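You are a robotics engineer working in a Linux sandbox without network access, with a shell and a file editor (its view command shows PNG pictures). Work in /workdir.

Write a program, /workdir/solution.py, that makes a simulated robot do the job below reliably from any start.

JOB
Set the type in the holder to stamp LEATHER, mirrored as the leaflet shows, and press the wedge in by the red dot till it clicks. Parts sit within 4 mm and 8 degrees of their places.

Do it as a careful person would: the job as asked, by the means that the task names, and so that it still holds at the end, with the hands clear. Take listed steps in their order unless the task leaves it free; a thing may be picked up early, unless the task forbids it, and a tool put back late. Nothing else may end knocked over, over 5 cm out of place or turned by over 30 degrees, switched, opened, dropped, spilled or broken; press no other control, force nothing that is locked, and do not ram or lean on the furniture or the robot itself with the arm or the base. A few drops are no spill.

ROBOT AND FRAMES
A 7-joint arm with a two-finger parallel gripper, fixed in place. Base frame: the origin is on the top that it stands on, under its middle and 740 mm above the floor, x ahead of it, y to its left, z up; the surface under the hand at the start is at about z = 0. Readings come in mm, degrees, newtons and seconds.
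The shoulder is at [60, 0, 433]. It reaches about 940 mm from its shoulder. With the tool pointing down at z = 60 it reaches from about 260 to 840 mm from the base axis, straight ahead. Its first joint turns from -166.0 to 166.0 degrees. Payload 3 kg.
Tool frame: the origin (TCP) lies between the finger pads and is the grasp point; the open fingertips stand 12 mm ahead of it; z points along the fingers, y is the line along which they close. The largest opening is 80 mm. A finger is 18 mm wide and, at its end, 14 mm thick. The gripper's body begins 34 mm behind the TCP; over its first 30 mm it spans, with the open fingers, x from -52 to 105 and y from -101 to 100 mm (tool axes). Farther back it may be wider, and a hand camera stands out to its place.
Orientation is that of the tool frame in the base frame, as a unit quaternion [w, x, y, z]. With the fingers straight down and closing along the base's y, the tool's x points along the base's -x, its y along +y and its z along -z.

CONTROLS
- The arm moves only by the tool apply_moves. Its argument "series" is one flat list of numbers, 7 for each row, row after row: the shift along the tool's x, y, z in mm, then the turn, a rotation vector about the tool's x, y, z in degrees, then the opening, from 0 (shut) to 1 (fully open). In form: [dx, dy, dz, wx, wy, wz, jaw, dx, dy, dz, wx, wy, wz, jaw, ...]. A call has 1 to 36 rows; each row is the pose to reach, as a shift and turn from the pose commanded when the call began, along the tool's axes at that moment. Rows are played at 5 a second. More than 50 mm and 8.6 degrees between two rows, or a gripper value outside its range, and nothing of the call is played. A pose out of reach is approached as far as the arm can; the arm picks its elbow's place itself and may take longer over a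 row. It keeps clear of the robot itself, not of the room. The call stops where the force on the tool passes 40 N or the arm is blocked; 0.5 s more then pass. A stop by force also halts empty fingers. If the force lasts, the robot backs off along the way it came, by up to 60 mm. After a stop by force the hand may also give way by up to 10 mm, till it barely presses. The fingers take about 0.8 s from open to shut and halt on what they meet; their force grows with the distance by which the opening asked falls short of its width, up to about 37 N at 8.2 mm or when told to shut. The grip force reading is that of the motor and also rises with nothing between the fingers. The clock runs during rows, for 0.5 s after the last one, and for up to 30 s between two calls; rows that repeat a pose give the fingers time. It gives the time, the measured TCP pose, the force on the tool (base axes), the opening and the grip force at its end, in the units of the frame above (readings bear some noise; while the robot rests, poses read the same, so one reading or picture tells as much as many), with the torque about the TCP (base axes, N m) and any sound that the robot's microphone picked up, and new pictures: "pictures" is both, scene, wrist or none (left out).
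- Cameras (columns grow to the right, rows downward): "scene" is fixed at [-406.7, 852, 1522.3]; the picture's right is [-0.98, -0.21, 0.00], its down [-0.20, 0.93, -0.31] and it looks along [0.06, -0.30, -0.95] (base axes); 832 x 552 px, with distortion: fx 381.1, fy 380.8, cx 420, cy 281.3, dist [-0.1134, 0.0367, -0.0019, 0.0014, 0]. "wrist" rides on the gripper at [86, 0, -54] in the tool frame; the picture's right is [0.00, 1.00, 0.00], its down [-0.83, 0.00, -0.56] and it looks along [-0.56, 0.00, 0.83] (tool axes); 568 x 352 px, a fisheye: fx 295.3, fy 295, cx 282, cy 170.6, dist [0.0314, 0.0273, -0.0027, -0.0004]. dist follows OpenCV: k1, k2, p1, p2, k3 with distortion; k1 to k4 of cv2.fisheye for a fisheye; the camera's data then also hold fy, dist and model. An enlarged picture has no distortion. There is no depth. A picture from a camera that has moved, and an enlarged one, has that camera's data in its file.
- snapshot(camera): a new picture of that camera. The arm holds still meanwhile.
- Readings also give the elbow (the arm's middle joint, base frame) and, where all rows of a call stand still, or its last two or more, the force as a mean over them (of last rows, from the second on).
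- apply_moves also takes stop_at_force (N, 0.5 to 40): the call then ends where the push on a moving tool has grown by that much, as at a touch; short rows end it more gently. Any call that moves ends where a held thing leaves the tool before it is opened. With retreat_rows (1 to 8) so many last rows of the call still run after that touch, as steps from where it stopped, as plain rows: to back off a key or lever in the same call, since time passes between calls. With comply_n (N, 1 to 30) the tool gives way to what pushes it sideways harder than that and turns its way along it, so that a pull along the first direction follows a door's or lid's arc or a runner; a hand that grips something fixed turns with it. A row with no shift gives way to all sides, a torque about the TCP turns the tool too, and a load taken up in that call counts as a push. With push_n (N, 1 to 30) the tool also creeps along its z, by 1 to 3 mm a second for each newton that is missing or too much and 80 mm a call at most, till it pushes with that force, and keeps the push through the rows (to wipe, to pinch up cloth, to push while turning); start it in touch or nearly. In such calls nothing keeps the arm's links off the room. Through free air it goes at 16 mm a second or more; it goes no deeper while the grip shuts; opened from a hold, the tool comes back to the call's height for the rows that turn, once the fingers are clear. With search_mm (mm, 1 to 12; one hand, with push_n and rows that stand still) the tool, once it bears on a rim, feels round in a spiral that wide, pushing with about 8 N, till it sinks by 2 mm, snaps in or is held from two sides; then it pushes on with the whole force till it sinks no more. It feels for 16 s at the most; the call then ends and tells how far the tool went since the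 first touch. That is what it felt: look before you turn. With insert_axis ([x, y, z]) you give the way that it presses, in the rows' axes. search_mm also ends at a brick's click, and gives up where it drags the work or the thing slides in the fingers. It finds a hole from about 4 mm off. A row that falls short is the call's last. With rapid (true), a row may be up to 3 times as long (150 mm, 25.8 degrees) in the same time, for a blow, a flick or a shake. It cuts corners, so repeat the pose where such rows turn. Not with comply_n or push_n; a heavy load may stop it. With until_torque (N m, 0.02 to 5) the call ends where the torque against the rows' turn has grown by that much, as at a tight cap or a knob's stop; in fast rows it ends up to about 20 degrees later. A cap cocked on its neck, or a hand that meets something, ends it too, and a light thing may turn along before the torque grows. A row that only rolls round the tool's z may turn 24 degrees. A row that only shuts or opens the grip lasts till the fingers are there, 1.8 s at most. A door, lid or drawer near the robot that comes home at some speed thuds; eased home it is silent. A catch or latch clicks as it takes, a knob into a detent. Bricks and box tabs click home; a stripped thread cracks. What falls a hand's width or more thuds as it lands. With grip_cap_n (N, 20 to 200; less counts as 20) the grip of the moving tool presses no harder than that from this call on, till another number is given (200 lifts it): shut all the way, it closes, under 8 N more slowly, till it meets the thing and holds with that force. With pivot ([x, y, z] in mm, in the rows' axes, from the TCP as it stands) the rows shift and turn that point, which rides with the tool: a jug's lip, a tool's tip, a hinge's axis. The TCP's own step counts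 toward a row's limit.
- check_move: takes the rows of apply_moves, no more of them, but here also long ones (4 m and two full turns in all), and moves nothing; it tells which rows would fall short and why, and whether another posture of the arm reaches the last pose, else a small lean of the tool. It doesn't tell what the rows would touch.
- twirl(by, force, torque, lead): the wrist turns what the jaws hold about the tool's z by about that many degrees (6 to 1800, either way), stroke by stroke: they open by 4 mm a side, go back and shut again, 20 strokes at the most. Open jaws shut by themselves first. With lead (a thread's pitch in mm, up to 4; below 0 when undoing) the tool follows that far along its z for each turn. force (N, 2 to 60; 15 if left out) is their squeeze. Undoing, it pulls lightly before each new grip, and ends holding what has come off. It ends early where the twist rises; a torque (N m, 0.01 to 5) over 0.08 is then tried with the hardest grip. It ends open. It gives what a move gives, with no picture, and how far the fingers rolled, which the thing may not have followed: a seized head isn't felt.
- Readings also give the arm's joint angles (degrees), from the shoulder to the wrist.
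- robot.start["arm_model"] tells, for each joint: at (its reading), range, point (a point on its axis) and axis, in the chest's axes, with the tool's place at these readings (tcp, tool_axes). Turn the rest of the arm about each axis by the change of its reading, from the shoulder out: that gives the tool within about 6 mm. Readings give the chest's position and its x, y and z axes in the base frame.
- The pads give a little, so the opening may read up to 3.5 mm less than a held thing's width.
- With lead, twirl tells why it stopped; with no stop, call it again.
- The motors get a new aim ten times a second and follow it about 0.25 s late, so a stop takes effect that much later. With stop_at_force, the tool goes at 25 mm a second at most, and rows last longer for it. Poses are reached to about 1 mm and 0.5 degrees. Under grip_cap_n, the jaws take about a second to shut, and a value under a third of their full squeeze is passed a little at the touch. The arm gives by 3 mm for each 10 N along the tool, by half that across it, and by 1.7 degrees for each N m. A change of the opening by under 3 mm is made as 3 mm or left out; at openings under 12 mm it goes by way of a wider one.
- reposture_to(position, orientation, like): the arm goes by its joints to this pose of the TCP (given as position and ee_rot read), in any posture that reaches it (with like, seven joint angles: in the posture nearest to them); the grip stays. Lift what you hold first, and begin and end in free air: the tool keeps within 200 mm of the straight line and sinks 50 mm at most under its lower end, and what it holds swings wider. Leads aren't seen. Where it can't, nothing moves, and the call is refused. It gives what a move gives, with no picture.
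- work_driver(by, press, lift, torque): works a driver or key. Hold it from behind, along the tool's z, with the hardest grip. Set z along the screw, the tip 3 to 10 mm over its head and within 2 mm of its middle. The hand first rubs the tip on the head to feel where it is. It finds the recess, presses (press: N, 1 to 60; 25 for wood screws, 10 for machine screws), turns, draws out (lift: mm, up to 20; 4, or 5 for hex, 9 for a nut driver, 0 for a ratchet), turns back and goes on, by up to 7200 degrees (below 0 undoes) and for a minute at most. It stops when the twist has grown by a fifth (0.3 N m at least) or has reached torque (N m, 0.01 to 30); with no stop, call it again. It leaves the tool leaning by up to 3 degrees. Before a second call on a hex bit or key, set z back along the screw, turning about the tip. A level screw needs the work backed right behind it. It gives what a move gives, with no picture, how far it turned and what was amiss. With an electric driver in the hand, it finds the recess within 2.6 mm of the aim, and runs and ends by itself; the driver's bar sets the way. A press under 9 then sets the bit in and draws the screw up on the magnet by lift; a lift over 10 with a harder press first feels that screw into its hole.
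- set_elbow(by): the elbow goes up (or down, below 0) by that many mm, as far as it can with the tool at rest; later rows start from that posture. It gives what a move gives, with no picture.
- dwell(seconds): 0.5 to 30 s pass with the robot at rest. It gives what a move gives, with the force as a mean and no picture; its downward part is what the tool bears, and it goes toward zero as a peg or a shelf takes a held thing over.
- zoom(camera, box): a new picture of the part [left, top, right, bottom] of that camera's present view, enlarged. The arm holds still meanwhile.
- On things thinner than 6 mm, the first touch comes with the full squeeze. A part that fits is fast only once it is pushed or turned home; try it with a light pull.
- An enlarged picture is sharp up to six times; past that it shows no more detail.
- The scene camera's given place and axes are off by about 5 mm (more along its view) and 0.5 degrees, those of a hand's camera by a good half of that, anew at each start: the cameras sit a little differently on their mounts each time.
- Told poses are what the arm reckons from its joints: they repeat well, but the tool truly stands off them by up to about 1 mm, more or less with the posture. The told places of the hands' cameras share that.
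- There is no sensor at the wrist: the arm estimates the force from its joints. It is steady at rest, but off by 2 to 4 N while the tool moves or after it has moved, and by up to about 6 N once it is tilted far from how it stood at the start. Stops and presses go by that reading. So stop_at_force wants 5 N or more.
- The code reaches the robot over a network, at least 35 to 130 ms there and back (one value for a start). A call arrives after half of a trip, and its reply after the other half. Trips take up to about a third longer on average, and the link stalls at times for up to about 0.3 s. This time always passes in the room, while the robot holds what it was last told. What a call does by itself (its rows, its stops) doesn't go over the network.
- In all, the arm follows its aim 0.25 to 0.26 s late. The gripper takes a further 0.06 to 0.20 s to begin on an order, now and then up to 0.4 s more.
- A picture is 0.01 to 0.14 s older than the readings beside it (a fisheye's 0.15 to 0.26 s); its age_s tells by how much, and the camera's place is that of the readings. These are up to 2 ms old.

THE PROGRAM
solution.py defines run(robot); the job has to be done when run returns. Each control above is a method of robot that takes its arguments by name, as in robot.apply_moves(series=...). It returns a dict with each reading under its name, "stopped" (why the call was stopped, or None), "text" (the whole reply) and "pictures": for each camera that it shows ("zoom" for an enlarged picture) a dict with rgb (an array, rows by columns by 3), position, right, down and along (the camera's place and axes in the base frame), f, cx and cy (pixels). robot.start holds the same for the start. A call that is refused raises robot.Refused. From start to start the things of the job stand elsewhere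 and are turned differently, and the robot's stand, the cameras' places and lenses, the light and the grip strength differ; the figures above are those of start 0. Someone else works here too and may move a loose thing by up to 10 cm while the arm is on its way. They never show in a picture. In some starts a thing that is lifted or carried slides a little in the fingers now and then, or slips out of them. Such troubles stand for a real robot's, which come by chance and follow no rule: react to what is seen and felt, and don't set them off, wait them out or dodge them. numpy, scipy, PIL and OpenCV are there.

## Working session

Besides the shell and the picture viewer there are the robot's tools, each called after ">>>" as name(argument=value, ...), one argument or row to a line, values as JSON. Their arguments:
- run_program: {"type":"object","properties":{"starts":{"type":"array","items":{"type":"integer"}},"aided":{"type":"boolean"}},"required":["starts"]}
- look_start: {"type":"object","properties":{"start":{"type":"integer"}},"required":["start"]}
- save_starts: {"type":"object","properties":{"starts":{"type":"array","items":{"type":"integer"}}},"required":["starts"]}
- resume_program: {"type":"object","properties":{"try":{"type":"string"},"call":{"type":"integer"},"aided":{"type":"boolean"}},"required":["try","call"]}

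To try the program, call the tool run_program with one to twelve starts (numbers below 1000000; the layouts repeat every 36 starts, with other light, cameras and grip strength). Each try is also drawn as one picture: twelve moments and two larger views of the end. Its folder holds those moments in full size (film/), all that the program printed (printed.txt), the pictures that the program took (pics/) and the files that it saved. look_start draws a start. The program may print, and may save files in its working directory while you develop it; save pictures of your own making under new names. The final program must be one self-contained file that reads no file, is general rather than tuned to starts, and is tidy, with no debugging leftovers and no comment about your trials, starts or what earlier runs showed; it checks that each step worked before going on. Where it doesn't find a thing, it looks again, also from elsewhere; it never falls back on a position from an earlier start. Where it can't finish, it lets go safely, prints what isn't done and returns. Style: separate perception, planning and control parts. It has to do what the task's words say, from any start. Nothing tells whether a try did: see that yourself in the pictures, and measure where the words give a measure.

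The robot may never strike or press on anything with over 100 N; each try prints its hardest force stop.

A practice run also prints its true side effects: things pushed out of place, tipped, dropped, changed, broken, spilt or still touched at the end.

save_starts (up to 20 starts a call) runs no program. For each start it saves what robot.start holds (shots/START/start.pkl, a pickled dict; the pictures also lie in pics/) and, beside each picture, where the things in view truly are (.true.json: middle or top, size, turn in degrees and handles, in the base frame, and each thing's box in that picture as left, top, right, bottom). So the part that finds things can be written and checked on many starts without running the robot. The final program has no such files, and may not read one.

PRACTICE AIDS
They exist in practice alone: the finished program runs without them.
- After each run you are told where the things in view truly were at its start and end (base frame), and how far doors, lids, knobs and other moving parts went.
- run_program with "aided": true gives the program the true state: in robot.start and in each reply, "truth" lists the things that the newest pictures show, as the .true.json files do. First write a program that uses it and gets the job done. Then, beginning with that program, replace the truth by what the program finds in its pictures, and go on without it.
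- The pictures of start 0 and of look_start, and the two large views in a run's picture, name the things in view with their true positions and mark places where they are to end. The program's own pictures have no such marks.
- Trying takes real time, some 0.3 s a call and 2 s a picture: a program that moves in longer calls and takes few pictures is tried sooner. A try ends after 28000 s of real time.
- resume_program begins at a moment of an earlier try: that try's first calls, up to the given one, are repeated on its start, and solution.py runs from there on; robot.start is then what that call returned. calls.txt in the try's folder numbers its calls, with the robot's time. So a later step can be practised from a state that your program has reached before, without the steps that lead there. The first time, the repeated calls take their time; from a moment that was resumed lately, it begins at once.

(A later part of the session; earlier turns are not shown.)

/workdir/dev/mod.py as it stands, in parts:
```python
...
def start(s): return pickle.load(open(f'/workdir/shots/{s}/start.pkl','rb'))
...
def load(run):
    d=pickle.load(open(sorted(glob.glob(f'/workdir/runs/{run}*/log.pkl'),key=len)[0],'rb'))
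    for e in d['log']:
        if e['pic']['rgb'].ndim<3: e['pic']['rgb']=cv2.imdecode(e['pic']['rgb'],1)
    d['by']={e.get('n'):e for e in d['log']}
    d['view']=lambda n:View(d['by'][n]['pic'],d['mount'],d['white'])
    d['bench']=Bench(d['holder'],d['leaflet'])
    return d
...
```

```bash
cd /workdir; sed -n 330,500p src/40_job.py; cat src/11_parts.py
```

```text
        """Press the wedge down with the shut fingertips till it clicks."""
        arm, visit = self.arm, self.planner.press_visit()
        if visit is None:
            raise GiveUp("the wedge cannot be reached for pressing")
        arm.set_opening(0.0)
        self.scout.travel(visit)
        for force in (24, 36):
            if not arm.clicked:
                arm.move(shift(z=8) @ visit.pose, step=5, touch=10)
                arm.move(shift(z=-14) @ visit.pose, step=0.8, touch=force)
        arm.move(visit.entry)
        if not arm.clicked:
            raise Setback("the wedge did not click")

    def rise(self):
        """Lift a hand that is low, so that it is clear of what lies about."""
        if self.arm.pose[2, 3] < 80:
            with contextlib.suppress(Bumped):
                self.arm.move(shift(z=50) @ self.arm.commanded)


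class Job:
    """Decides what is to be done next, and recovers from setbacks."""

    MOST_STEPS = 90
    MOST_BUMPS = 4

    def __init__(self, robot):
        self.arm, self.bench = Arm(robot), Bench()
        self.planner = Planner(Chain(robot.start), self.bench)
        self.scout = Scout(self.arm, self.planner)
        self.handler = Handler(self.scout)
        self.homes, self.bumps, self.line_checked = {}, 0, False

    def run(self):
        self.scout.find_holder()
        self.scout.find_leaflet()
        self.scout.calibrate()
        self.scout.survey()
        setback = None
        for _ in range(self.MOST_STEPS):
            try:
                if setback:
                    self._recover(setback)
                setback = None
                if not self._step():
                    return
            except Setback as trouble:
                print(f"Trying again: {trouble}.")
                setback = trouble
        raise GiveUp("there were too many setbacks")

    def _step(self):
        """Do the next thing; tell whether there was one."""
        bench, index = self.bench, len(self.bench.line)
        strays = [part for part in bench.loose if bench.ground(part.centre) and not self.scout.puzzling(part)]
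        wanted = LINE[index] if index < len(LINE) else None
        in_the_way = [part for part in strays if not (part.measured and part.name == wanted)] + strays[1:]
        if in_the_way and not self.arm.clicked:
            self._clear_away(in_the_way)
        elif wanted == WEDGE and not self.line_checked:
            self.scout.review_holder()
            self.line_checked = len(bench.line) >= index
        elif wanted:
            self._fetch(wanted, index)
        elif not self.arm.clicked:
            self.handler.press_wedge()
        else:
            home = next(filter(self._vacant, self.homes.values()), None)
            if home is None:
                return self._final_check()
            self._fetch(home.name, home)
        return True

    def _final_check(self):
        if len(self.scout.read_line()) < len(LINE):
            raise GiveUp("the wedge has clicked, but the line does not read right")
        return False

    def _vacant(self, home):
        """Whether a spare letter that may have been disturbed is no longer about where it stood."""
        return not any(part.name == home.name and part.upright and apart(part, home) < 35
                       and gap_between(part.pose, home.pose)[1] < 22 for part in self.bench.loose)

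    def _note_homes(self, parts):
        for part in parts:
            if part.upright and part.name not in (*LINE, UNREAD):
                self.homes.setdefault(part.name, part)

    def _fetch(self, name, goal):
        """Bring a part of this name a step nearer to the goal, or learn more of where it is."""
        alike = [part for part in self.bench.loose[::-1] if (part.name == WEDGE) == (name == WEDGE)]
        named = [part for part in alike if part.measured and part.name == name]
        vague = [part for part in alike if not part.measured and not self.scout.puzzling(part)]
        unread = [part for part in alike if part.measured and part.name == UNREAD]
        if vague and not named:
            return self.scout.examine(min(vague, key=lambda part: np.linalg.norm(part.centre - self.arm.pose[:3, 3])))
        if not named + unread:
            return self.scout.search(name)
        self.scout.searches = 0
        choices = sorted(named or unread, key=lambda part: (not self.bench.ground(part.centre), not part.upright))
        for part in choices:
            transfer = self.planner.transfer(part, goal)
            if transfer:
                return self.handler.carry(part, transfer)
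        neighbours = [part for part in self.bench.loose if 0 < apart(part, choices[0]) < 80]
        return self._clear_away(sorted(neighbours, key=lambda part: apart(part, choices[0])), name)

    def _clear_away(self, parts, name="channel"):
        """Take the first of these parts that can be reached to a free spot."""
        for part in parts:
            if not part.measured and not self.scout.puzzling(part):
                return self.scout.examine(part)
            transfer = part.measured and (not part.upright and self.planner.transfer(part, 0) or self.planner.aside(part))
            if transfer:
                self._note_homes([part])
                return self.handler.carry(part, transfer)
        if not self.planner.failed:
            raise GiveUp(f"the {name} cannot be reached")
        return self.planner.failed.clear()

    def _recover(self, setback):
        """After a fall or a bump, look at all that it may have changed."""
        place = self.arm.pose[:3, 3]
        self.handler.rise()
        if not isinstance(setback, (Slipped, Bumped)):
            return
        self._note_homes(part for part in self.bench.loose if np.linalg.norm((part.centre - place)[:2]) < 200)
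        if isinstance(setback, Bumped):
            self.bumps += 1
            if self.bumps > self.MOST_BUMPS:
                raise GiveUp("the arm keeps meeting things that it does not see")
            self.scout.find_leaflet()
        self.scout.look_over(place)
        if np.linalg.norm((place - self.bench.holder[:3, 3])[:2]) < 220 and not self.arm.clicked:
            self.scout.review_holder()

    def withdraw(self):
        """Set down what is still held, and leave the hand clear of the work."""
        with contextlib.suppress(Setback):
            if self.arm.held_width:
                while not self.arm.move(shift(z=-60) @ self.arm.commanded, step=4, touch=6):
                    pass
                self.arm.set_opening(self.arm.width + 10)
        with contextlib.suppress(Setback):
            self.handler.rise()

    def left_undone(self):
        tasks = [f"set the {name}" for name in LINE[len(self.bench.line):]]
        tasks += ["press the wedge home"] * (not self.arm.clicked)
        return tasks + [f"put the spare {home.name} back" for home in filter(self._vacant, self.homes.values())]


def run(robot):
    job = Job(robot)
    try:
        job.run()
        print("Done: the line is set for LEATHER, mirrored, and the wedge has clicked.")
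    except (GiveUp, Setback) as reason:
        print(f"Not finished: {reason}. Left to do: {', '.join(job.left_undone()) or 'check the line'}.")
    job.withdraw()
def brassiness(tones):
    """From -1 to 1: how surely a colour is that of brass."""
    return np.clip((yellowness(tones) - redness(tones) - 0.13) / 0.07, -1, 1)


def wedginess(tones):
    """From -1 to 1: how surely a colour is that of the wedge."""
    return np.clip((redness(tones) - yellowness(tones) - 0.3) / 0.15, -1, 1)


def softened(view, place, blur):
    """The picture's colours, blurred by that many mm as seen at the place."""
    scale = view.focal[0] / np.linalg.norm(view.eye - place)
    return cv2.GaussianBlur(view.tones, (0, 0), max(0.6, blur * scale))


def silhouettes(view, shapes):
    """The pixels that convex shapes, each given by its corners, cover."""
    mask = np.zeros(view.size[::-1], np.uint8)
    for pixels in map(view.project, shapes):
        if (pixels > -1000).all():
            cv2.fillConvexPoly(mask, cv2.convexHull(np.int32(pixels.round())), 1)
    return mask > 0


def known_colours(view, bench, parts, play):
    """The pixels whose colour the red dot or one of these parts accounts for."""
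    shapes = [carry(part.pose, box_corners(*part.bounds + np.array([[-play], [play]]))) for part in parts]
    return silhouettes(view, [*shapes, carry(bench.holder, DOT + box_corners((-8, -8, 0), (8, 8, 0)))])


def part_colours(view):
    """The pixels of a whole picture that have the colour of brass or of the wedge."""
    tones = cv2.GaussianBlur(view.tones, (0, 0), 0.8)
    return np.maximum(brassiness(tones), wedginess(tones)) > 0


def shows(view, part):
    """Whether there is something of a part's colour where the part should be."""
    covered = silhouettes(view, [part.corners])
    return (part_colours(view) & covered).sum() > 0.08 * covered.sum()


def unexplained(view, bench):
    """Parts on the table or the holder that the picture shows and that are not yet known, the largest first."""
    mask = part_colours(view) & ~known_colours(view, bench, bench.loose + bench.line, 3.5)
    mask = cv2.morphologyEx(np.uint8(mask), cv2.MORPH_CLOSE, np.ones((5, 5)))
    count, labels, sizes, middles = cv2.connectedComponentsWithStats(mask)
    ring = np.array([carry(turn("z", angle), [(30, 0, -10), (42, 0, -10), (54, 0, -10)]) for angle in range(0, 360, 15)])
    blobs = []
    for label in range(1, count):
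        places = [view.on_level(middles[label], level + 10) for level in (RAIL_TOP, CHANNEL_FLOOR, PLATE_TOP, 0)]
        place = next((place for place in places if bench.ground(place) > place[2] - 11), places[-1])
        distance = np.linalg.norm(place - view.eye)
        area = sizes[label, cv2.CC_STAT_AREA] * (distance / view.focal[0]) ** 2
        tones, seen = view.sample(place + ring)
        foreign = ((np.abs(redness(tones)) > 0.12) | (np.abs(yellowness(tones)) > 0.15)) & seen
        foreign &= (np.abs(carry(inverse(bench.holder), place + ring)[..., :2]) > np.add(PLATE_HALF, 15)).any(-1)
        if 25 < area < 2500 and distance < 620 and foreign.sum() < 0.28 * seen.sum():
            red = wedginess(view.tones[labels == label]).mean() > 0
            blobs.append((area, unmeasured(WEDGE if red else UNREAD, place)))
    return [part for _, part in sorted(blobs, key=lambda blob: -blob[0])]


@functools.lru_cache(maxsize=None)
def face_images(name, step):
    """The raised letter and the shoulder under it, as images with this many mm to the pixel."""
    x, y, _ = grid(np.eye(4), WIDTHS[name] / 2, DEPTH / 2, step).transpose(2, 0, 1)
    letter = np.zeros(x.shape, np.float32)
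    for line in GLYPHS[name]:
        for number, (start, end) in enumerate(zip(line, line[1:])):
            way = complex(*end) - complex(*start)
            local = (x + 1j * y - complex(*start)) * abs(way) / way
            depth = np.min([local.real + (STROKE / 2 if number else 0), abs(way) - local.real,
                            STROKE / 2 - np.abs(local.imag)], axis=0)
            letter = np.maximum(letter, np.clip(depth / step + 0.5, 0, 1)).astype(np.float32)
    return letter, np.ones_like(letter)


def face_pattern(name, step, slant):
    """How bright a letter's face looks from a slant; the walls of its strokes lie between light and dark."""
    letter, shoulder = face_images(name, step)

    def sunk(image, share):
        offset = slant * share * (FACE_HEIGHT - BODY_HEIGHT) / step
        return cv2.warpAffine(image, np.c_[np.eye(2), offset], image.shape[::-1])

    return np.maximum(letter, 0.4 * np.max([sunk(letter, 0.5), sunk(letter, 1), 1 - sunk(shoulder, 1)], axis=0))


def match_faces(view, light, face, reach, step, names, spins):
    """For each letter, its best match near the face's frame: (score, name, frame), the best first."""
    best = {name: (-1.0, name, face) for name in names}
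    for spin in spins:
        frame = face @ turn("z", spin)
        image, _ = view.sample(grid(frame, reach + DEPTH / 2, reach + DEPTH / 2, step), light)
        eye = carry(inverse(frame), view.eye)
        for name in names:
            scores = cv2.matchTemplate(image, face_pattern(name, step, eye[:2] / eye[2]), cv2.TM_CCOEFF_NORMED)
            peak = np.unravel_index(scores.argmax(), scores.shape)
            if scores[peak] > best[name][0]:
                best[name] = scores[peak], name, frame @ shift(*((peak - (np.array(scores.shape) - 1) / 2) * step)[::-1])
    return sorted(best.values(), key=lambda match: -match[0])


def looks_cast(view, tones, name, face):
    """Whether bright brass strokes stand on a dark, grey shoulder where this letter would be."""
    step, eye = 0.25, carry(inverse(face), view.eye)
    pattern = face_pattern(name, step, eye[:2] / eye[2])
    points = grid(face, WIDTHS[name] / 2, DEPTH / 2, step)
    samples, glare = view.sample(points, tones)[0], view.sample(points, np.uint8(view.glare))[0]
    brass, strokes, shoulder = brassiness(samples), pattern > 0.9, pattern < 0.1
    return (np.where(glare, 1, brass)[strokes].mean() > 0.2 and np.maximum(brass, wedginess(samples))[shoulder].mean() < 0
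            and samples[strokes, 1].mean() - samples[shoulder, 1].mean() > 0.4)


def read_face(view, face, reach, names=GLYPHS, spins=range(0, 360, 10)):
    """The type whose face shows near this frame, and how well it matches; (None, 0) if that is not clear."""
    eye = carry(inverse(face), view.eye)
    if eye[2] < 0.4 * np.linalg.norm(eye):
        return None, 0.0
    tones = softened(view, face[:3, 3], 0.2)
    light = tones[..., :2].mean(-1)
    matches = [match_faces(view, light, frame, 1.0, 0.2, [name], range(-7, 8))[0]
               for _, name, frame in match_faces(view, light, face, reach, 0.5, names, spins)[:3]]
    matches = sorted((match for match in matches if looks_cast(view, tones, *match[1:])), key=lambda match: -match[0])
    (score, name, frame), (second, _, _) = (matches + [(0.0, None, None)] * 2)[:2]
    if score < 0.68 or score - second < 0.05:
        return None, 0.0
    return Part(name, frame @ shift(z=-FACE_HEIGHT), WIDTHS[name]), score


def skin(part, count):
    """Points spread over the triangles of a part's surface, and each one's share of the outward area."""
    hull = ConvexHull(part.outline)
    first, second, third = hull.points[hull.simplices].transpose(1, 0, 2)[:, :, None]
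    shares = (np.mgrid[:count, :count].reshape(2, -1, 1) + 1 / 3) / count
    shares = np.where(shares.sum(0) > 1, 1 - shares, shares)
    areas = np.linalg.norm(np.cross(second - first, third - first), axis=-1) / 2 / count ** 2
    return first + shares[0] * (second - first) + shares[1] * (third - first), hull.equations[:, :3] * areas


class BlockFit:
    """Lays a part's shape over pictures so that it covers as much of its colour, and as little else, as it can."""

    FLAT_MOVES, ALL_MOVES = (0, 1, 5), range(6)

    def __init__(self, views, place, red, bench, others):
        self.views, self.evidence = views, {}
        for view in views:
            tones, free = softened(view, place, 0.25), ~known_colours(view, bench, others, 0.5)
            sides = np.maximum(wedginess(tones) if red else brassiness(tones), view.glare - np.float32(1))
            dark = np.clip((np.percentile(tones[::8, ::8, 1], 70) - tones[..., 1] - 0.7) / 0.15, -1, 1)
            scale = view.focal[0] / np.linalg.norm(view.eye - place)
            for count, blur in ((4, 1.5), (9, 0.5)):
                self.evidence[view, count] = [cv2.GaussianBlur(np.where(free, image, np.minimum(image, 0)), (0, 0), blur * scale)
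                                              for image in (sides, sides if red else np.maximum(sides, dark))]

    def cover(self, part, poses, count=9):
        """For each pose: the evidence under the shape, and the shape's area, both in mm2 per picture."""
        points, areas = skin(part, count)
        ends = np.repeat(np.abs(areas[:, 2]) > 0.9 * np.linalg.norm(areas, axis=1), count ** 2)
        points = points.reshape(-1, 3) @ poses[:, :3, :3].transpose(0, 2, 1) + poses[:, None, :3, 3]
        total = np.zeros((2, len(poses)))
        for view in self.views:
            sight = view.eye - points.mean(1)
            sight = np.einsum("na,nab->nb", sight / np.linalg.norm(sight, axis=1, keepdims=True), poses[:, :3, :3])
            weights = np.repeat(np.maximum(sight @ areas.T, 0), count ** 2, axis=1)
            for image, chosen in zip(self.evidence[view, count], (~ends, ends)):
                samples, seen = view.sample(points[:, chosen], image)
                total += (samples * seen * weights[:, chosen]).sum(1), weights[:, chosen].sum(1)
        return total / len(self.views)

    def climb(self, part, moves=FLAT_MOVES):
        """The best fit near the part's present pose, and its score."""
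        units = np.diag([1, 1, 1, 4, 4, 4])[list(moves)]
        units = np.r_[units, -units]
        steps = np.array([np.zeros(6), *units, *(a + b for a, b in itertools.combinations(units, 2) if any(a + b))])
        for size in (1.5, 0.6, 0.25):
            changes = np.array([from_vector(step * size) for step in steps])
            for _ in range(8):
                poses = shift(*part.centre) @ changes @ shift(*-part.centre) @ part.pose
                scores = self.cover(part, poses)[0]
                part = part.moved(poses[scores.argmax()])
                if scores.argmax() == 0:
                    break
        return scores.max(), part

    def search(self, shape, up, places, reach):
        """Good fits of the shape at rest with this axis upward, near one of the places on the ground."""
        offsets = grid(np.eye(4), reach, reach, 3.0).reshape(-1, 3)
        fits = []
        for quarter in range(4 if shape.name == WEDGE and not up[2] else 2):
            poses = np.array([shape.resting(up, *place[:2], quarter * 90 + yaw, place[2]).pose
                              for place in places for yaw in range(0, 90, 15)])
            poses = np.repeat(poses[None], len(offsets), axis=0)
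            poses[:, :, :3, 3] += offsets[:, None]
            poses = poses.reshape(-1, 4, 4)
            fits.append(self.climb(shape.moved(poses[self.cover(shape, poses, 4)[0].argmax()])))
        return fits

    def quality(self, part):
        evidence, area = self.cover(part, part.pose[None])
        return evidence[0] / area[0]


def same_way(first, second, play=5.0):
    """Whether two poses of a block are nearly the same, but for a half turn about its length."""
    agreement = np.diag(first.pose[:3, :3].T @ second.pose[:3, :3])
    return abs(agreement[0]) > 0.96 and agreement[2] > 0.96 and apart(first, second) < play


def standing_type(views, grounds):
    """The type that stands on one of these places; with several pictures, two have to agree on it."""
    readings = []
    for ground in grounds:
        parts = [reading for reading in (read_face(view, shift(*ground + FACE_HEIGHT * UP), 12) for view in views)
                 if reading[0]]
        for part, score in parts:
            agreeing = sum(other.name == part.name and same_way(other, part) for other, _ in parts)
            if agreeing >= min(2, len(views)):
                readings.append((agreeing + score, part))
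    return max(readings, key=lambda reading: reading[0], default=(0, None))[1]


def oriented_type(fit, block):
    """The type that fills a fitted block, if a picture shows its face or at least its bare foot."""
    flip = shift(z=FACE_HEIGHT) @ turn("x", 180)
    ends = list(itertools.product(fit.views, (block.pose, block.pose @ flip)))
    for view, end in ends:
        part, _ = read_face(view, end @ shift(z=FACE_HEIGHT), 4, spins=(0, 90, 180, 270))
        if part:
            part = part.moved(end @ turn("z", 90 * round(heading(end[:3, :3].T @ part.pose[:3, 0]) / 90)))
            return fit.climb(part.moved(shift(z=block.bottom - part.bottom) @ part.pose))[1]
    for view, end in ends:
        eye = carry(inverse(end), view.eye)
        tones, seen = view.sample(grid(end, block.width / 2 - 2, DEPTH / 2 - 2, 0.5), softened(view, block.centre, 0.25))
        if -eye[2] > 0.45 * np.linalg.norm(eye) and ((brassiness(tones) > 0) & seen).mean() > 0.93:
            return block.moved(end)
    return None


def identify(views, rough, bench):
    """The part that enlarged pictures show where a roughly known one is, or None if they leave a doubt."""
    place, red = rough.centre, rough.name == WEDGE
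    others = [part for part in bench.loose + bench.line if part is not rough]
    sight = (place - views[0].eye) / (place - views[0].eye)[2]
    levels = {bench.ground(point) for point in grid(shift(*place), 12, 12, 6).reshape(-1, 3)}
    grounds = [place + sight * (level + 10 - place[2]) - 10 * UP for level in levels]
    part = None if red else standing_type(views, grounds)
    if part and all(apart(part, other) > 9 for other in others):
        return part
    if len(views) < 2:
        return None
    fit = BlockFit(views, place, red, bench, others)
    shapes = [Part(WEDGE, np.eye(4), WIDTHS[WEDGE])] if red else [Part(UNREAD, np.eye(4), width) for width in (13, 16)]
    fits = [each for shape in shapes for up in AXES[[0, 1, 2, 5][:3 + red]] for each in fit.search(shape, up, grounds, 6)]
    fits.sort(key=lambda each: -each[0])
    if len(views) > 2:
        leaning = [fit.climb(block, fit.ALL_MOVES) for _, block in fits[:4]]
        fits = sorted(fits + [each for each in leaning if each[0] > fits[0][0] + 30], key=lambda each: -each[0])
    score, block = fits[0]
    if fit.quality(block) < 0.7:
        return None
    if not red:
        return oriented_type(fit, block)
    rival = next(other_score for other_score, other in fits if not same_way(other, block))
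    return block if score - rival > 22 - 6 * (len(views) - 2) else None


def as_block(view, expected, bench, others=()):
    """The part as its outline places it, or None if no such outline shows about where it is expected."""
    fit = BlockFit([view], expected.centre, expected.name == WEDGE, bench, others)
    _, part = fit.climb(expected)
    return part if same_way(part, expected, 8) and fit.quality(part) > 0.5 else None


def as_read(view, expected, bench):
    """An upright part as it is seen, or None if it does not stand the right way round where it is expected."""
    if expected.name == WEDGE:
        return as_block(view, expected, bench)
    part, _ = read_face(view, expected.pose @ shift(z=FACE_HEIGHT), 7, spins=(0,))
    return part if part and part.name == expected.name else None


def holder_by_screws(view, holder):
    """The holder's place as this picture's screws show it, which takes out the small errors of the arm."""
    misses = [seen - carry(holder, screw) for screw, seen in find_screws(view, holder, 5)]
    return shift(*np.median(misses, axis=0)) @ holder if misses else holder


def channel_offset(view, stretch):
    """How far to the side the picture shows a stretch of the rails, given by a frame on top of them; or None."""
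    step = 0.1
    tones, seen = view.sample(grid(stretch, 12, RAIL_HALF[1] + 5, step), softened(view, stretch[:3, 3], 0.15))
    profile, count = np.median(warmth(tones), axis=1), round(10 / step)
    edges = []
    for side in (profile[:count], profile[::-1][:count]):
        plate, rail = np.median(side[:count // 5]), np.median(side[-count // 5:])
        edges += [np.clip((side - rail) / (plate - rail), 0, 1).sum() * step] if plate - rail > 0.15 else []
    if len(edges) < 2 or seen.mean() < 0.9 or abs(sum(edges) - 10) > 2.5:
        return None
    return (edges[0] - edges[1]) / 2
```

```bash
cd /workdir; cat src/10_view.py; ls runs | tail -5; ls runs/021*; cat dev/t2.py
```

```text
# ======================================================================================
# Perception
# ======================================================================================

class View:
    """A picture with its camera. Colours are kept as logarithms, relative to the table's."""

    def __init__(self, picture, mount=np.eye(4), white=0.0):
        self.rgb = picture["rgb"]
        self.tones = (np.log(self.rgb + 6.0) - white).astype(np.float32)
        self.glare = (self.rgb[..., :2] > 244).all(-1)
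        self.size = np.array(self.rgb.shape[1::-1])
        self.lens, self.bend = picture.get("model"), picture.get("dist")
        self.focal = np.array([picture["f"], picture.get("fy", picture["f"])])
        self.middle = np.array([picture["cx"], picture["cy"]])
        axes = Rotation.from_matrix(np.c_[picture["right"], picture["down"], picture["along"]])
        self.told = pose(axes.as_matrix(), picture["position"])
        self.camera = self.told @ mount

    @property
    def eye(self):
        return self.camera[:3, 3]

    def _fisheye(self, angle):
        return angle * np.polyval([*self.bend[::-1], 1.0], angle ** 2)

    def project(self, points, camera=None):
        """The pixels of points; those far off the camera's axis are put outside the picture."""
        local = carry(inverse(self.camera if camera is None else camera), points)
        flat = local[..., :2] / np.maximum(local[..., 2:], 1e-3)
        radius = np.linalg.norm(flat, axis=-1, keepdims=True) + 1e-9
        if self.lens == "fisheye":
            flat = flat * self._fisheye(np.arctan(radius)) / radius
        elif self.lens:
            k1, k2, p1, p2, k3 = self.bend
            flat = (flat * np.polyval([k3, k2, k1, 1.0], radius ** 2)
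                    + 2 * flat.prod(-1, keepdims=True) * (p1, p2) + (radius ** 2 + 2 * flat ** 2) * (p2, p1))
        return np.where(radius < 3.0, flat * self.focal + self.middle, -1000.0)

    def rays(self, pixels):
        """The directions in which the hand camera sees these pixels."""
        flat = (np.asarray(pixels, float) - self.middle) / self.focal
        if self.lens == "fisheye":
            radius = np.linalg.norm(flat, axis=-1, keepdims=True) + 1e-9
            angles = np.linspace(0, 1.4, 400)
            flat = flat * np.tan(np.interp(radius, self._fisheye(angles), angles)) / radius
        rays = np.concatenate([flat, np.ones_like(flat[..., :1])], axis=-1) @ self.camera[:3, :3].T
        return rays / np.linalg.norm(rays, axis=-1, keepdims=True)

    def on_level(self, pixels, height):
        rays = self.rays(pixels)
        return self.eye + rays * (height - self.eye[2]) / np.minimum(rays[..., 2:], -1e-3)

    def covers(self, pixels, border=1.0):
        return ((pixels >= border) & (pixels <= self.size - 1 - border)).all(-1)

    def sample(self, points, image=None):
        """The colours at a grid of points, and which of the points lie in the picture."""
        pixels = self.project(points).astype(np.float32)
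        image = self.tones if image is None else image
        return cv2.remap(image, pixels, None, cv2.INTER_LINEAR, borderMode=cv2.BORDER_REPLICATE), self.covers(pixels)

    def box_around(self, points):
        """The square of the picture to enlarge for a good sight of these points, or None."""
        pixels = self.project(points)
        if not self.covers(pixels.mean(0), 4):
            return None
        half = np.clip(np.ptp(pixels, axis=0).max() / 2, 30, self.size.min() / 2)
        middle = np.clip((pixels.min(0) + pixels.max(0)) / 2, half, self.size - half)
        return [int(edge) for edge in (*(middle - half), *(middle + half))]


def grid(frame, half_x, half_y, step):
    """Points that cover a rectangle round the frame's origin; columns run along x, rows along y."""
    columns, rows = int(half_x / step), int(half_y / step)
    x, y = np.meshgrid(np.arange(-columns, columns + 1) * step, np.arange(-rows, rows + 1) * step)
    return carry(frame, np.stack([x, y, np.zeros_like(x)], axis=-1))


def warmth(tones):
    return tones[..., 0] - tones[..., 2]


def redness(tones):
    return tones[..., 0] - tones[..., 1]


def yellowness(tones):
    return tones[..., 1] - tones[..., 2]


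def filtered(image, kernel):
    return cv2.filter2D(image.astype(np.float32), -1, kernel.astype(np.float32), borderType=cv2.BORDER_REPLICATE)


def holder_candidates(view, count=3):
    """Where the picture shows something like a brown plate with a dark middle, best first."""
    step = 4.0
    points = grid(shift(200, 0, 20), 700, 850, step)
    tones, seen = view.sample(points)
    local = grid(np.eye(4), 125, 125, step)
    best, best_yaw = np.full(seen.shape, -1.0), np.zeros(seen.shape)
    for yaw in range(0, 180, 6):
        away = np.abs(carry(turn("z", -yaw), local)[..., :2])
        plate, rails = (away < PLATE_HALF).all(-1), (away < RAIL_HALF).all(-1)
        window = (away < np.add(PLATE_HALF, 14)).all(-1)
        window = window / window.sum()
        score = 0.0
        for image, pattern, noise in ((tones.mean(-1), -1.0 * plate - 0.4 * rails, 0.12),
                                      (warmth(tones), 1.0 * (plate & ~rails), 0.06)):
            pattern = pattern - (pattern * window).sum()
            pattern = pattern * window / np.sqrt((pattern ** 2 * window).sum())
            spread = np.maximum(filtered(image ** 2, window) - filtered(image, window) ** 2, 0)
            score = score + filtered(image, pattern) / np.sqrt(spread + noise ** 2) / 2
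        score[filtered(seen, plate / plate.sum()) < 0.9] = -1
        best_yaw[score > best] = yaw
        best = np.maximum(best, score)
    candidates = []
    while len(candidates) < count and best.max() > 0.38:
        peak = np.unravel_index(best.argmax(), best.shape)
        candidates.append(flat_pose(*points[peak][:2], best_yaw[peak]))
        best[np.linalg.norm(points - points[peak], axis=-1) < 60] = -1
    return candidates


def find_disc(view, centre, radius, feature, contrast, reach):
    """The middle of a disc near centre that stands out from all that is round it, or None."""
    step = 0.25
    points = grid(shift(*centre), reach + radius + 4, reach + radius + 4, step)
    tones, seen = view.sample(points)
    image = cv2.GaussianBlur(feature(tones), (0, 0), 0.4 / step)
    local = grid(np.eye(4), radius + 3.5, radius + 3.5, step)
    distance, sector = np.linalg.norm(local, axis=-1), heading(local.T).T // 60 % 6
    inner = distance < radius - 1
    rings = [(np.abs(distance - radius - 2.4) < 1) & (sector == number) for number in range(6)]
    inside = filtered(image, inner / inner.sum())
    around = np.array([filtered(image, ring / ring.sum()) for ring in rings])
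    score = inside - around.max(0)
    score[(filtered(~seen, distance < radius + 3) > 0.5) | (np.linalg.norm(points - centre, axis=-1) > reach)] = 0
    peak = np.unravel_index(score.argmax(), score.shape)
    if score[peak] < contrast:
        return None
    rim = np.median(around, axis=0)[peak]
    disc = (image > (inside[peak] + rim) / 2) & (np.linalg.norm(points - points[peak], axis=-1) < radius + 2)
    disc = points[ndimage.binary_closing(disc, np.ones((7, 7)))]
    if not 0.7 < len(disc) * step ** 2 / (np.pi * radius ** 2) < 1.45:
        return None
    narrow, wide = np.linalg.eigvalsh(np.cov(disc[:, :2].T))
    return disc.mean(0) if wide < 1.5 * narrow else None


def find_screws(view, holder, reach):
    """The holder's screws that show near their expected places: (in the holder, as seen)."""
    found = [(screw, find_disc(view, carry(holder, screw), SCREW_RADIUS, lambda tones: -warmth(tones), 0.22, reach))
             for screw in SCREWS]
    return [(screw, seen) for screw, seen in found if seen is not None]


def flat_fit(pairs):
    """The flat pose that best takes each pair's first point to its second, and the worst miss."""
    local, seen = np.array(pairs)[:, :, :2].transpose(1, 0, 2) @ (1, 1j)
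    spin = np.vdot(local - local.mean(), seen - seen.mean())
    spin /= abs(spin)
    origin = seen.mean() - spin * local.mean()
    return flat_pose(origin.real, origin.imag, np.angle(spin, deg=True)), np.abs(origin + spin * local - seen).max()


def confirm_holder(view, candidate):
    """The holder's pose if its red dot and at least three of its screws show at the candidate."""
    for guess in (candidate, candidate @ turn("z", 180)):
        dot = find_disc(view, carry(guess, DOT), DOT_RADIUS, redness, 0.2, 18)
        screws = find_screws(view, guess, 18) if dot is not None else []
        if len(screws) >= 3:
            holder, miss = flat_fit([*screws, (DOT, dot)])
            if miss < 3.0:
                return holder
    return None


def calibrate(sightings, holder):
    """How the hand camera really sits, and the holder's pose, from screws seen in several views."""
    marks = [(view, np.array([screw for screw, _ in screws]), view.project([seen for _, seen in screws]))
             for view, screws in sightings]

    def misses(values):
        mount, placed = from_vector(values[:6]), holder @ flat_pose(*values[6:])
        errors = [(view.project(carry(placed, screws), view.told @ mount) - pixels).ravel()
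                  * np.linalg.norm(view.eye - holder[:3, 3]) / view.focal[0] for view, screws, pixels in marks]
        return np.concatenate([*errors, values[:3] / 12, values[3:6] / 1.2])

    values = least_squares(misses, np.zeros(9), loss="soft_l1", f_scale=0.5).x
    return from_vector(values[:6]), holder @ flat_pose(*values[6:])


def table_white(view, holder):
    """The colour of the table beside the holder."""
    tones, seen = view.sample(grid(holder, 170, 110, 4))
    return np.median(tones[seen], axis=0)


def find_leaflet(view, holder, side):
    """The leaflet's pose on this side of the holder, found by the pattern of its drawings, or None."""
    spots = grid(shift(0, 135), 200, 125, 12).reshape(-1, 3)
    shades = np.zeros(len(spots))
    for shade, outline in DRAWINGS:
        inside = [cv2.pointPolygonTest(np.float32(outline), tuple(spot[:2]), False) > 0 for spot in spots]
        shades[inside] = 1 - shade
    spots = carry(BOARD, spots)
    image = cv2.GaussianBlur(warmth(view.tones) - view.tones.mean(-1), (0, 0), 2.0)

    def placed(values):
        return holder @ turn("z", side) @ flat_pose(*values)

    def match(guesses):
        samples, seen = view.sample(np.array([carry(placed(values), spots) for values in guesses]), image)
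        weights = seen / (seen.sum(1, keepdims=True) + 1e-9)
        first, second = (series - (series * weights).sum(1, keepdims=True) for series in (samples, shades[None]))
        spread = np.sqrt((first ** 2 * weights).sum(1) * (second ** 2 * weights).sum(1)) + 0.005
        return (first * second * weights).sum(1) / spread * np.minimum(1, seen.mean(1) / 0.7)

    guesses = list(itertools.product(range(-210, 211, 15), range(80, 291, 12), range(-28, 29, 7)))
    best = min((minimize(lambda values: -match([values])[0], guesses[index], method="Nelder-Mead",
                         options={"initial_simplex": guesses[index] + np.eye(4, 3) * (8, 8, 4), "xatol": 0.5})
                for index in np.argsort(match(guesses))[-3:]), key=lambda result: result.fun)
    return placed(best.x) if -best.fun > 0.58 else None


018_start0
019_start2
020_start2
021_start0
021_start2
runs/021_start0:
calls.txt
film
film.png
log.pkl
pics
printed.txt
solution.py

runs/021_start2:
calls.txt
film
film.png
log.pkl
pics
printed.txt
solution.py
from mod import *
import stats
R=pickle.load(open('dev/holders.pkl','rb'))
def bench_of(s):
    T=things(s); P=[t for t in T if 'leaflet' not in t['name']]
    g=lambda n:np.array([t['centre'][:2] for t in T if n in t['name']]).mean(0)
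    mid=(g(' l ')+g(' r ')+g(' a ')+g(' h '))/4
    c=min([q for q in R[s][0]+R[s][1]],key=lambda q:np.hypot(q[1]-mid[0],q[2]-mid[1])-q[0]*300)
    yaw=round(c[3]/45)*45
    H=flat_pose(c[1],c[2],yaw)
    if carry(inverse(H),(*g(' a '),0))[0]<0: H=H@turn('z',180)
    if s==0: H=flat_pose(245.8,23.5,-90)
    if s==1: H=flat_pose(438.1,-91.4,-45)
    b=Bench(H)
    lf=[t for t in T if 'leaf' in t['name']]
    b.leaflet=flat_pose(*lf[0]['centre'][:2],lf[0]['yaw'])@shift(0,-96.5) if lf else H@shift(0,290-96.5)
    for t in P:
        n=WEDGE if 'wedge' in t['name'] else t['name'].split()[1].upper()
        if n==WEDGE: p=flat_pose(*t['centre'][:2],t['yaw'],8)@turn('y',-90)@shift(z=-10.5)
        else: p=flat_pose(*t['centre'][:2],t['yaw'])
        b.loose.append(Part(n,p,WIDTHS[n]))
    b.table_points=[p.centre for p in b.loose]+list(carry(H,box_corners((-99,-40,0),(99,40,0))))+list(carry(b.leaflet,[(-210,0,0),(210,0,0)]))
    return b
def simulate(s,b=None):
    b=b or bench_of(s); st=start(s); pl=Planner(Chain(st),b)
    v=pl.viewpoint(b.holder[:3,3],np.array(st['joint angles']),[xyy(b.holder)[2]+k for k in (90,0,180)],(0,15),(250,))
    q=v.joints; out=[]; t0=time.time(); tmax=0
    for i,n in enumerate(LINE):
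        c=[p for p in b.loose if p.name==n]
        if not c: out.append(n+'?'); b.line.append(Part(n,b.holder@shift(place_in_line(i),0,24),WIDTHS[n])); continue
        p=c[0]; txt=n[0]+':'
        for k in range(5):
            t=time.time(); tr=pl.transfer(p,i); tmax=max(tmax,time.time()-t)
            if tr is None: txt+='FAIL'; b.loose.remove(p); break
            r1=pl.route(q,tr.pick,tr.opening)
            b.loose.remove(p); load=p.moved(inverse(tr.grasp.hold))
            r2=pl.route(tr.pick.joints,tr.put,tr.grasp.width,load); q=tr.put.joints
            tl=np.degrees(np.arctan2(tr.pick.pose[2,0],-tr.pick.pose[2,2]))
            txt+=f"{'I' if tr.into_line else 's'}({tl:.0f}|{tr.pick.cost:.1f},{tr.put.cost:.1f}"+''.join('' if r==[] else ' NOROUTE' if r is None else f' v{len(r)}' for r in (r1,r2))+')'
            if len(sys.argv)==2: print(n,tr.pick.joints.round(),tr.put.joints.round(),tr.put.pose[:3,2],tr.put.pose[:3,3])
            p=p.moved(tr.put.pose@inverse(tr.grasp.hold))
            if tr.into_line: b.line.append(p); break
            p=p.resting(p.up,*p.centre[:2],heading(p.pose[:3,:3]@np.roll(np.abs(p.up),1))); b.loose.append(p)
        out.append(txt)
    print(s,' '.join(out),round(time.time()-t0,1),round(tmax,1),flush=True)
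if __name__=='__main__':
    for s in map(int,sys.argv[1:]) if len(sys.argv)>1 else range(36): simulate(s)
```

```bash
cd /workdir; grep -h REFUSED runs/021_start0/printed.txt runs/021_start2/printed.txt runs/020*/printed.txt | sed 's/^ *#[0-9]* REFUSED reposture_to//' | sed 's/it found no way there; nothing moved//' | cut -c1-250 | uniq -c | head -70; python3 -c "
import pickle,pprint
s=pickle.load(open('shots/0/start.pkl','rb')); pprint.pprint(s['arm_model'])"
```

```text
      1   [ 22.2  -9.5  -0.5 160.6  68.2  42.5  -4.1] [ 39.7  14.7  -3.5 166.2 132.4   1.2 -14. ] [242.4  51.2 125.6]
      3   [ -19.5   13.3   18.4  169.6  -27.4   14.2 -161.3] [ -20.3  -63.7   27.8  169.7   20.1   86.7 -202. ] [252.   25.9 374.9]
      1   [ 62.  -21.2   1.9 162.8   0.7  53.6  -0.4] [ 59.8 -58.7 -60.9 169.9 -37.1  87.8  36. ] [234.6  28.3 289.3]
      1   [ 52.8  25.9   0.1 156.4  -3.1  -2.2  11.9] [-26.   23.   36.6 164.7 110.4 -13.  -10.5] [247.3 -25.2 117.5]
      1   [  52.5   25.8   -0.5  156.6   -7.4   -2.6 -164.4] [ 30.9  38.  -47.5 170.  -71.7 -26.8 -33.8] [247.3 -25.1  87.5]
      1   [   5.2   34.7   30.8  146.5   32.6   24.7 -151.7] [ -0.3  27.   35.6 152.1  39.9  47.6  18.6] [205.9 262.1 135.8]
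      1   [ 51.2  26.1   0.2 155.8  -1.2  -2.1  -7.5] [-26.   23.   36.6 164.7 110.4 -13.  -10.5] [247.3 -25.2 117.5]
      1   [  49.9   19.3    0.7  157.9   -4.6    2.9 -184.7] [ 30.9  38.  -47.5 170.  -71.7 -26.8 -33.8] [247.3 -25.1  87.5]
      1   [ 52.3  26.   -0.4 155.5  -0.4  -1.5  -7.7] [-26.   23.   36.6 164.7 110.4 -13.  -10.5] [247.3 -25.2 117.5]
      1   [  49.7   19.1    0.9  158.    -5.9    3.  -183.5] [ 30.9  38.  -47.5 170.  -71.7 -26.8 -33.8] [247.3 -25.1  87.5]
      1   [ 52.8  26.    0.  155.6   3.3  -1.4 -10.6] [-26.   23.   36.6 164.7 110.4 -13.  -10.5] [247.3 -25.2 117.5]
      1   [  49.    19.2    1.2  158.    -6.5    2.9 -183.5] [ 30.9  38.  -47.5 170.  -71.7 -26.8 -33.8] [247.3 -25.1  87.5]
      1   [ 51.5  26.   -0.1 155.6  -2.3  -1.7  -6.5] [-26.   23.   36.6 164.7 110.4 -13.  -10.5] [247.3 -25.2 117.5]
      1   [  50.2   19.5    0.5  157.9   -5.4    2.6 -183.9] [ 30.9  38.  -47.5 170.  -71.7 -26.8 -33.8] [247.3 -25.1  87.5]
      1   [ 52.   26.   -0.1 155.5  -0.4  -1.3  -7.8] [-26.   23.   36.6 164.7 110.4 -13.  -10.5] [247.3 -25.2 117.5]
      1   [ 24.6  25.    7.9 156.2 124.1  46.7  -3.5] [  45.1   26.1   -0.5  153.1  143.8   34.5 -179. ] [283.9 256.7  77.3]
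      1   [ 67.3   6.2 -15.  165.8 -12.9  12.3 -35. ] [ 30.9  38.  -47.5 170.  -71.7 -26.8 -33.8] [247.3 -25.1  87.5]
      1   [ 64.9   6.1 -12.9 165.5 -14.2  12.9 -33.9] [ 30.9  38.  -47.5 170.  -71.7 -26.8 -33.8] [247.3 -25.1  87.5]
      1   [ 80.1   6.6 -21.6 168.3  24.1   5.8 113.6] [  5.3  26.4   7.3 160.7 119.5  -1.8 -17.1] [247.3 -25.1  87.5]
      1   [ 44.4   5.9   5.6 168.8  -5.1   5.1 -45.9] [ 30.9  38.  -47.5 170.  -71.7 -26.8 -33.8] [247.3 -25.1  87.5]
      1   [ 80.3   6.9 -22.  168.   24.8   6.3 112.9] [  5.3  26.4   7.3 160.7 119.5  -1.8 -17.1] [247.3 -25.1  87.5]
      1   [ 43.4   5.9   6.6 168.6  -4.7   6.  -46.3] [ 30.9  38.  -47.5 170.  -71.7 -26.8 -33.8] [247.3 -25.1  87.5]
      1   [ 80.8   6.5 -23.1 168.1  21.5   6.5 115.2] [  5.3  26.4   7.3 160.7 119.5  -1.8 -17.1] [247.3 -25.1  87.5]
      1   [ 47.9   6.    2.6 168.8  -4.3   5.1 -46.1] [ 30.9  38.  -47.5 170.  -71.7 -26.8 -33.8] [247.3 -25.1  87.5]
      1   [ 80.9   6.8 -22.6 168.1  24.5   6.3 112.9] [  5.3  26.4   7.3 160.7 119.5  -1.8 -17.1] [247.3 -25.1  87.5]
      1   [ 43.6   5.8   6.5 168.9  -5.2   5.4 -45.4] [ 30.9  38.  -47.5 170.  -71.7 -26.8 -33.8] [247.3 -25.1  87.5]
      1   [ 80.4   6.7 -22.2 168.1  24.5   6.3 112.7] [  5.3  26.4   7.3 160.7 119.5  -1.8 -17.1] [247.3 -25.1  87.5]
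      1   [ 49.9   5.8   1.7 168.8   0.7   5.5 -50.3] [ 30.9  38.  -47.5 170.  -71.7 -26.8 -33.8] [247.3 -25.1  87.5]
      1   [ 85.3   7.3 -25.9 167.7  28.8   6.6 110.2] [  5.3  26.4   7.3 160.7 119.5  -1.8 -17.1] [247.3 -25.1  87.5]
      1   [ 49.8   5.9   1.4 168.9  -1.4   5.3 -48.4] [ 30.9  38.  -47.5 170.  -71.7 -26.8 -33.8] [247.3 -25.1  87.5]
      1   [ 80.3   6.7 -22.3 168.1  23.1   6.3 114.3] [  5.3  26.4   7.3 160.7 119.5  -1.8 -17.1] [247.3 -25.1  87.5]
      1   [ 44.7   5.9   5.1 168.9  -5.8   5.3 -45.2] [ 30.9  38.  -47.5 170.  -71.7 -26.8 -33.8] [247.3 -25.1  87.5]
      1   [ 80.3   6.7 -22.2 168.1  24.5   6.4 112.9] [  5.3  26.4   7.3 160.7 119.5  -1.8 -17.1] [247.3 -25.1  87.5]
      1   [ 48.9   5.9   2.3 168.7  -0.1   5.3 -49.5] [ 30.9  38.  -47.5 170.  -71.7 -26.8 -33.8] [247.3 -25.1  87.5]
      1   [ 81.7   6.8 -23.4 168.1  24.3   6.4 113.5] [  5.3  26.4   7.3 160.7 119.5  -1.8 -17.1] [247.3 -25.1  87.5]
      1   [ 46.3   5.9   4.5 168.8  -2.2   5.5 -46.7] [ 30.9  38.  -47.5 170.  -71.7 -26.8 -33.8] [247.3 -25.1  87.5]
      1   [ 84.3   7.  -25.4 167.8  26.2   6.6 112.9] [  5.3  26.4   7.3 160.7 119.5  -1.8 -17.1] [247.3 -25.1  87.5]
      1   [ 45.2   5.8   5.  168.7  -5.8   5.5 -44.1] [ 30.9  38.  -47.5 170.  -71.7 -26.8 -33.8] [247.3 -25.1  87.5]
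      1   [ 84.2   7.  -25.4 167.9  25.1   6.6 112.9] [  5.3  26.4   7.3 160.7 119.5  -1.8 -17.1] [247.3 -25.1  87.5]
      1   [ 45.5   5.8   4.4 168.6  -6.8   5.8 -44. ] [ 30.9  38.  -47.5 170.  -71.7 -26.8 -33.8] [247.3 -25.1  87.5]
      1   [ 78.2   6.6 -20.7 168.1  22.6   6.4 114.3] [  5.3  26.4   7.3 160.7 119.5  -1.8 -17.1] [247.3 -25.1  87.5]
      1   [ 46.5   6.1   3.5 168.7  -6.8   5.3 -44.1] [ 30.9  38.  -47.5 170.  -71.7 -26.8 -33.8] [247.3 -25.1  87.5]
      1   [ 86.2   7.3 -26.6 167.6  29.    6.5 109.9] [  5.3  26.4   7.3 160.7 119.5  -1.8 -17.1] [247.3 -25.1  87.5]
      1   [ 49.2   5.8   2.  168.6  -1.2   5.8 -48.8] [ 30.9  38.  -47.5 170.  -71.7 -26.8 -33.8] [247.3 -25.1  87.5]
      1   [ 81.3   7.  -23.3 167.6  23.    6.8 114.2] [  5.3  26.4   7.3 160.7 119.5  -1.8 -17.1] [247.3 -25.1  87.5]
      1   [ 47.8   6.    2.9 168.3  -2.5   5.8 -47.8] [ 30.9  38.  -47.5 170.  -71.7 -26.8 -33.8] [247.3 -25.1  87.5]
      1   [ 85.5   7.3 -26.2 167.4  28.5   6.7 110. ] [  5.3  26.4   7.3 160.7 119.5  -1.8 -17.1] [247.3 -25.1  87.5]
      1   [ 46.9   6.    3.5 168.3  -4.5   5.8 -46.2] [ 30.9  38.  -47.5 170.  -71.7 -26.8 -33.8] [247.3 -25.1  87.5]
      1   [ 86.    7.4 -26.5 167.4  28.5   6.5 110.7] [  5.3  26.4   7.3 160.7 119.5  -1.8 -17.1] [247.3 -25.1  87.5]
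      1   [ 44.2   6.3   5.6 168.2  -5.9   5.9 -45.4] [ 30.9  38.  -47.5 170.  -71.7 -26.8 -33.8] [247.3 -25.1  87.5]
      1   [ 85.7   7.4 -26.5 167.3  28.3   7.  110.1] [  5.3  26.4   7.3 160.7 119.5  -1.8 -17.1] [247.3 -25.1  87.5]
      1   [ 45.5   6.1   4.6 168.4  -4.2   5.4 -46.6] [ 30.9  38.  -47.5 170.  -71.7 -26.8 -33.8] [247.3 -25.1  87.5]
      1   [-13.5  10.5 -47.  158.5 -73.5  -0.5  89.4] [  -8.6    9.6  -92.   165.  -147.5  -18.    80.6] [  64.9 -190.8  194.4]
{'at': [24.42, -14.54, -48.4, 142.01, -14.38, 48.7, -13.38],
 'axis': [[0.0, 0.0, 1.0],
          [-0.4134, 0.9106, 0.0],
          [-0.2286, -0.1038, 0.968],
          [0.3846, 0.9038, 0.1877],
          [0.7307, -0.1738, -0.6602],
          [0.2325, 0.9726, 0.0013],
          [0.0001, 0.0013, -1.0]],
 'point': [[60.0, 0.0, 0.0],
           [60.0, 0.0, 0.0],
           [-12.2, -32.8, 305.9],
           [61.5, -67.1, 319.7],
           [388.7, -166.1, 126.1],
           [388.7, -166.1, 126.1],
           [474.3, -186.4, 19.1]],
 'range': [[-164.0, 164.0],
           [-99.0, 99.0],
           [-164.0, 164.0],
           [6.0, 174.0],
           [-164.0, 164.0],
           [-33.0, 179.0],
           [-209.0, 119.0]],
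 'slides': [False, False, False, False, False, False, False],
 'tcp': [474.3, -186.2, -80.9],
 'tool_axes': [[-1.0, 0.0011, -0.0001],
               [0.0011, 1.0, 0.0013],
               [0.0001, 0.0013, -1.0]]}
```

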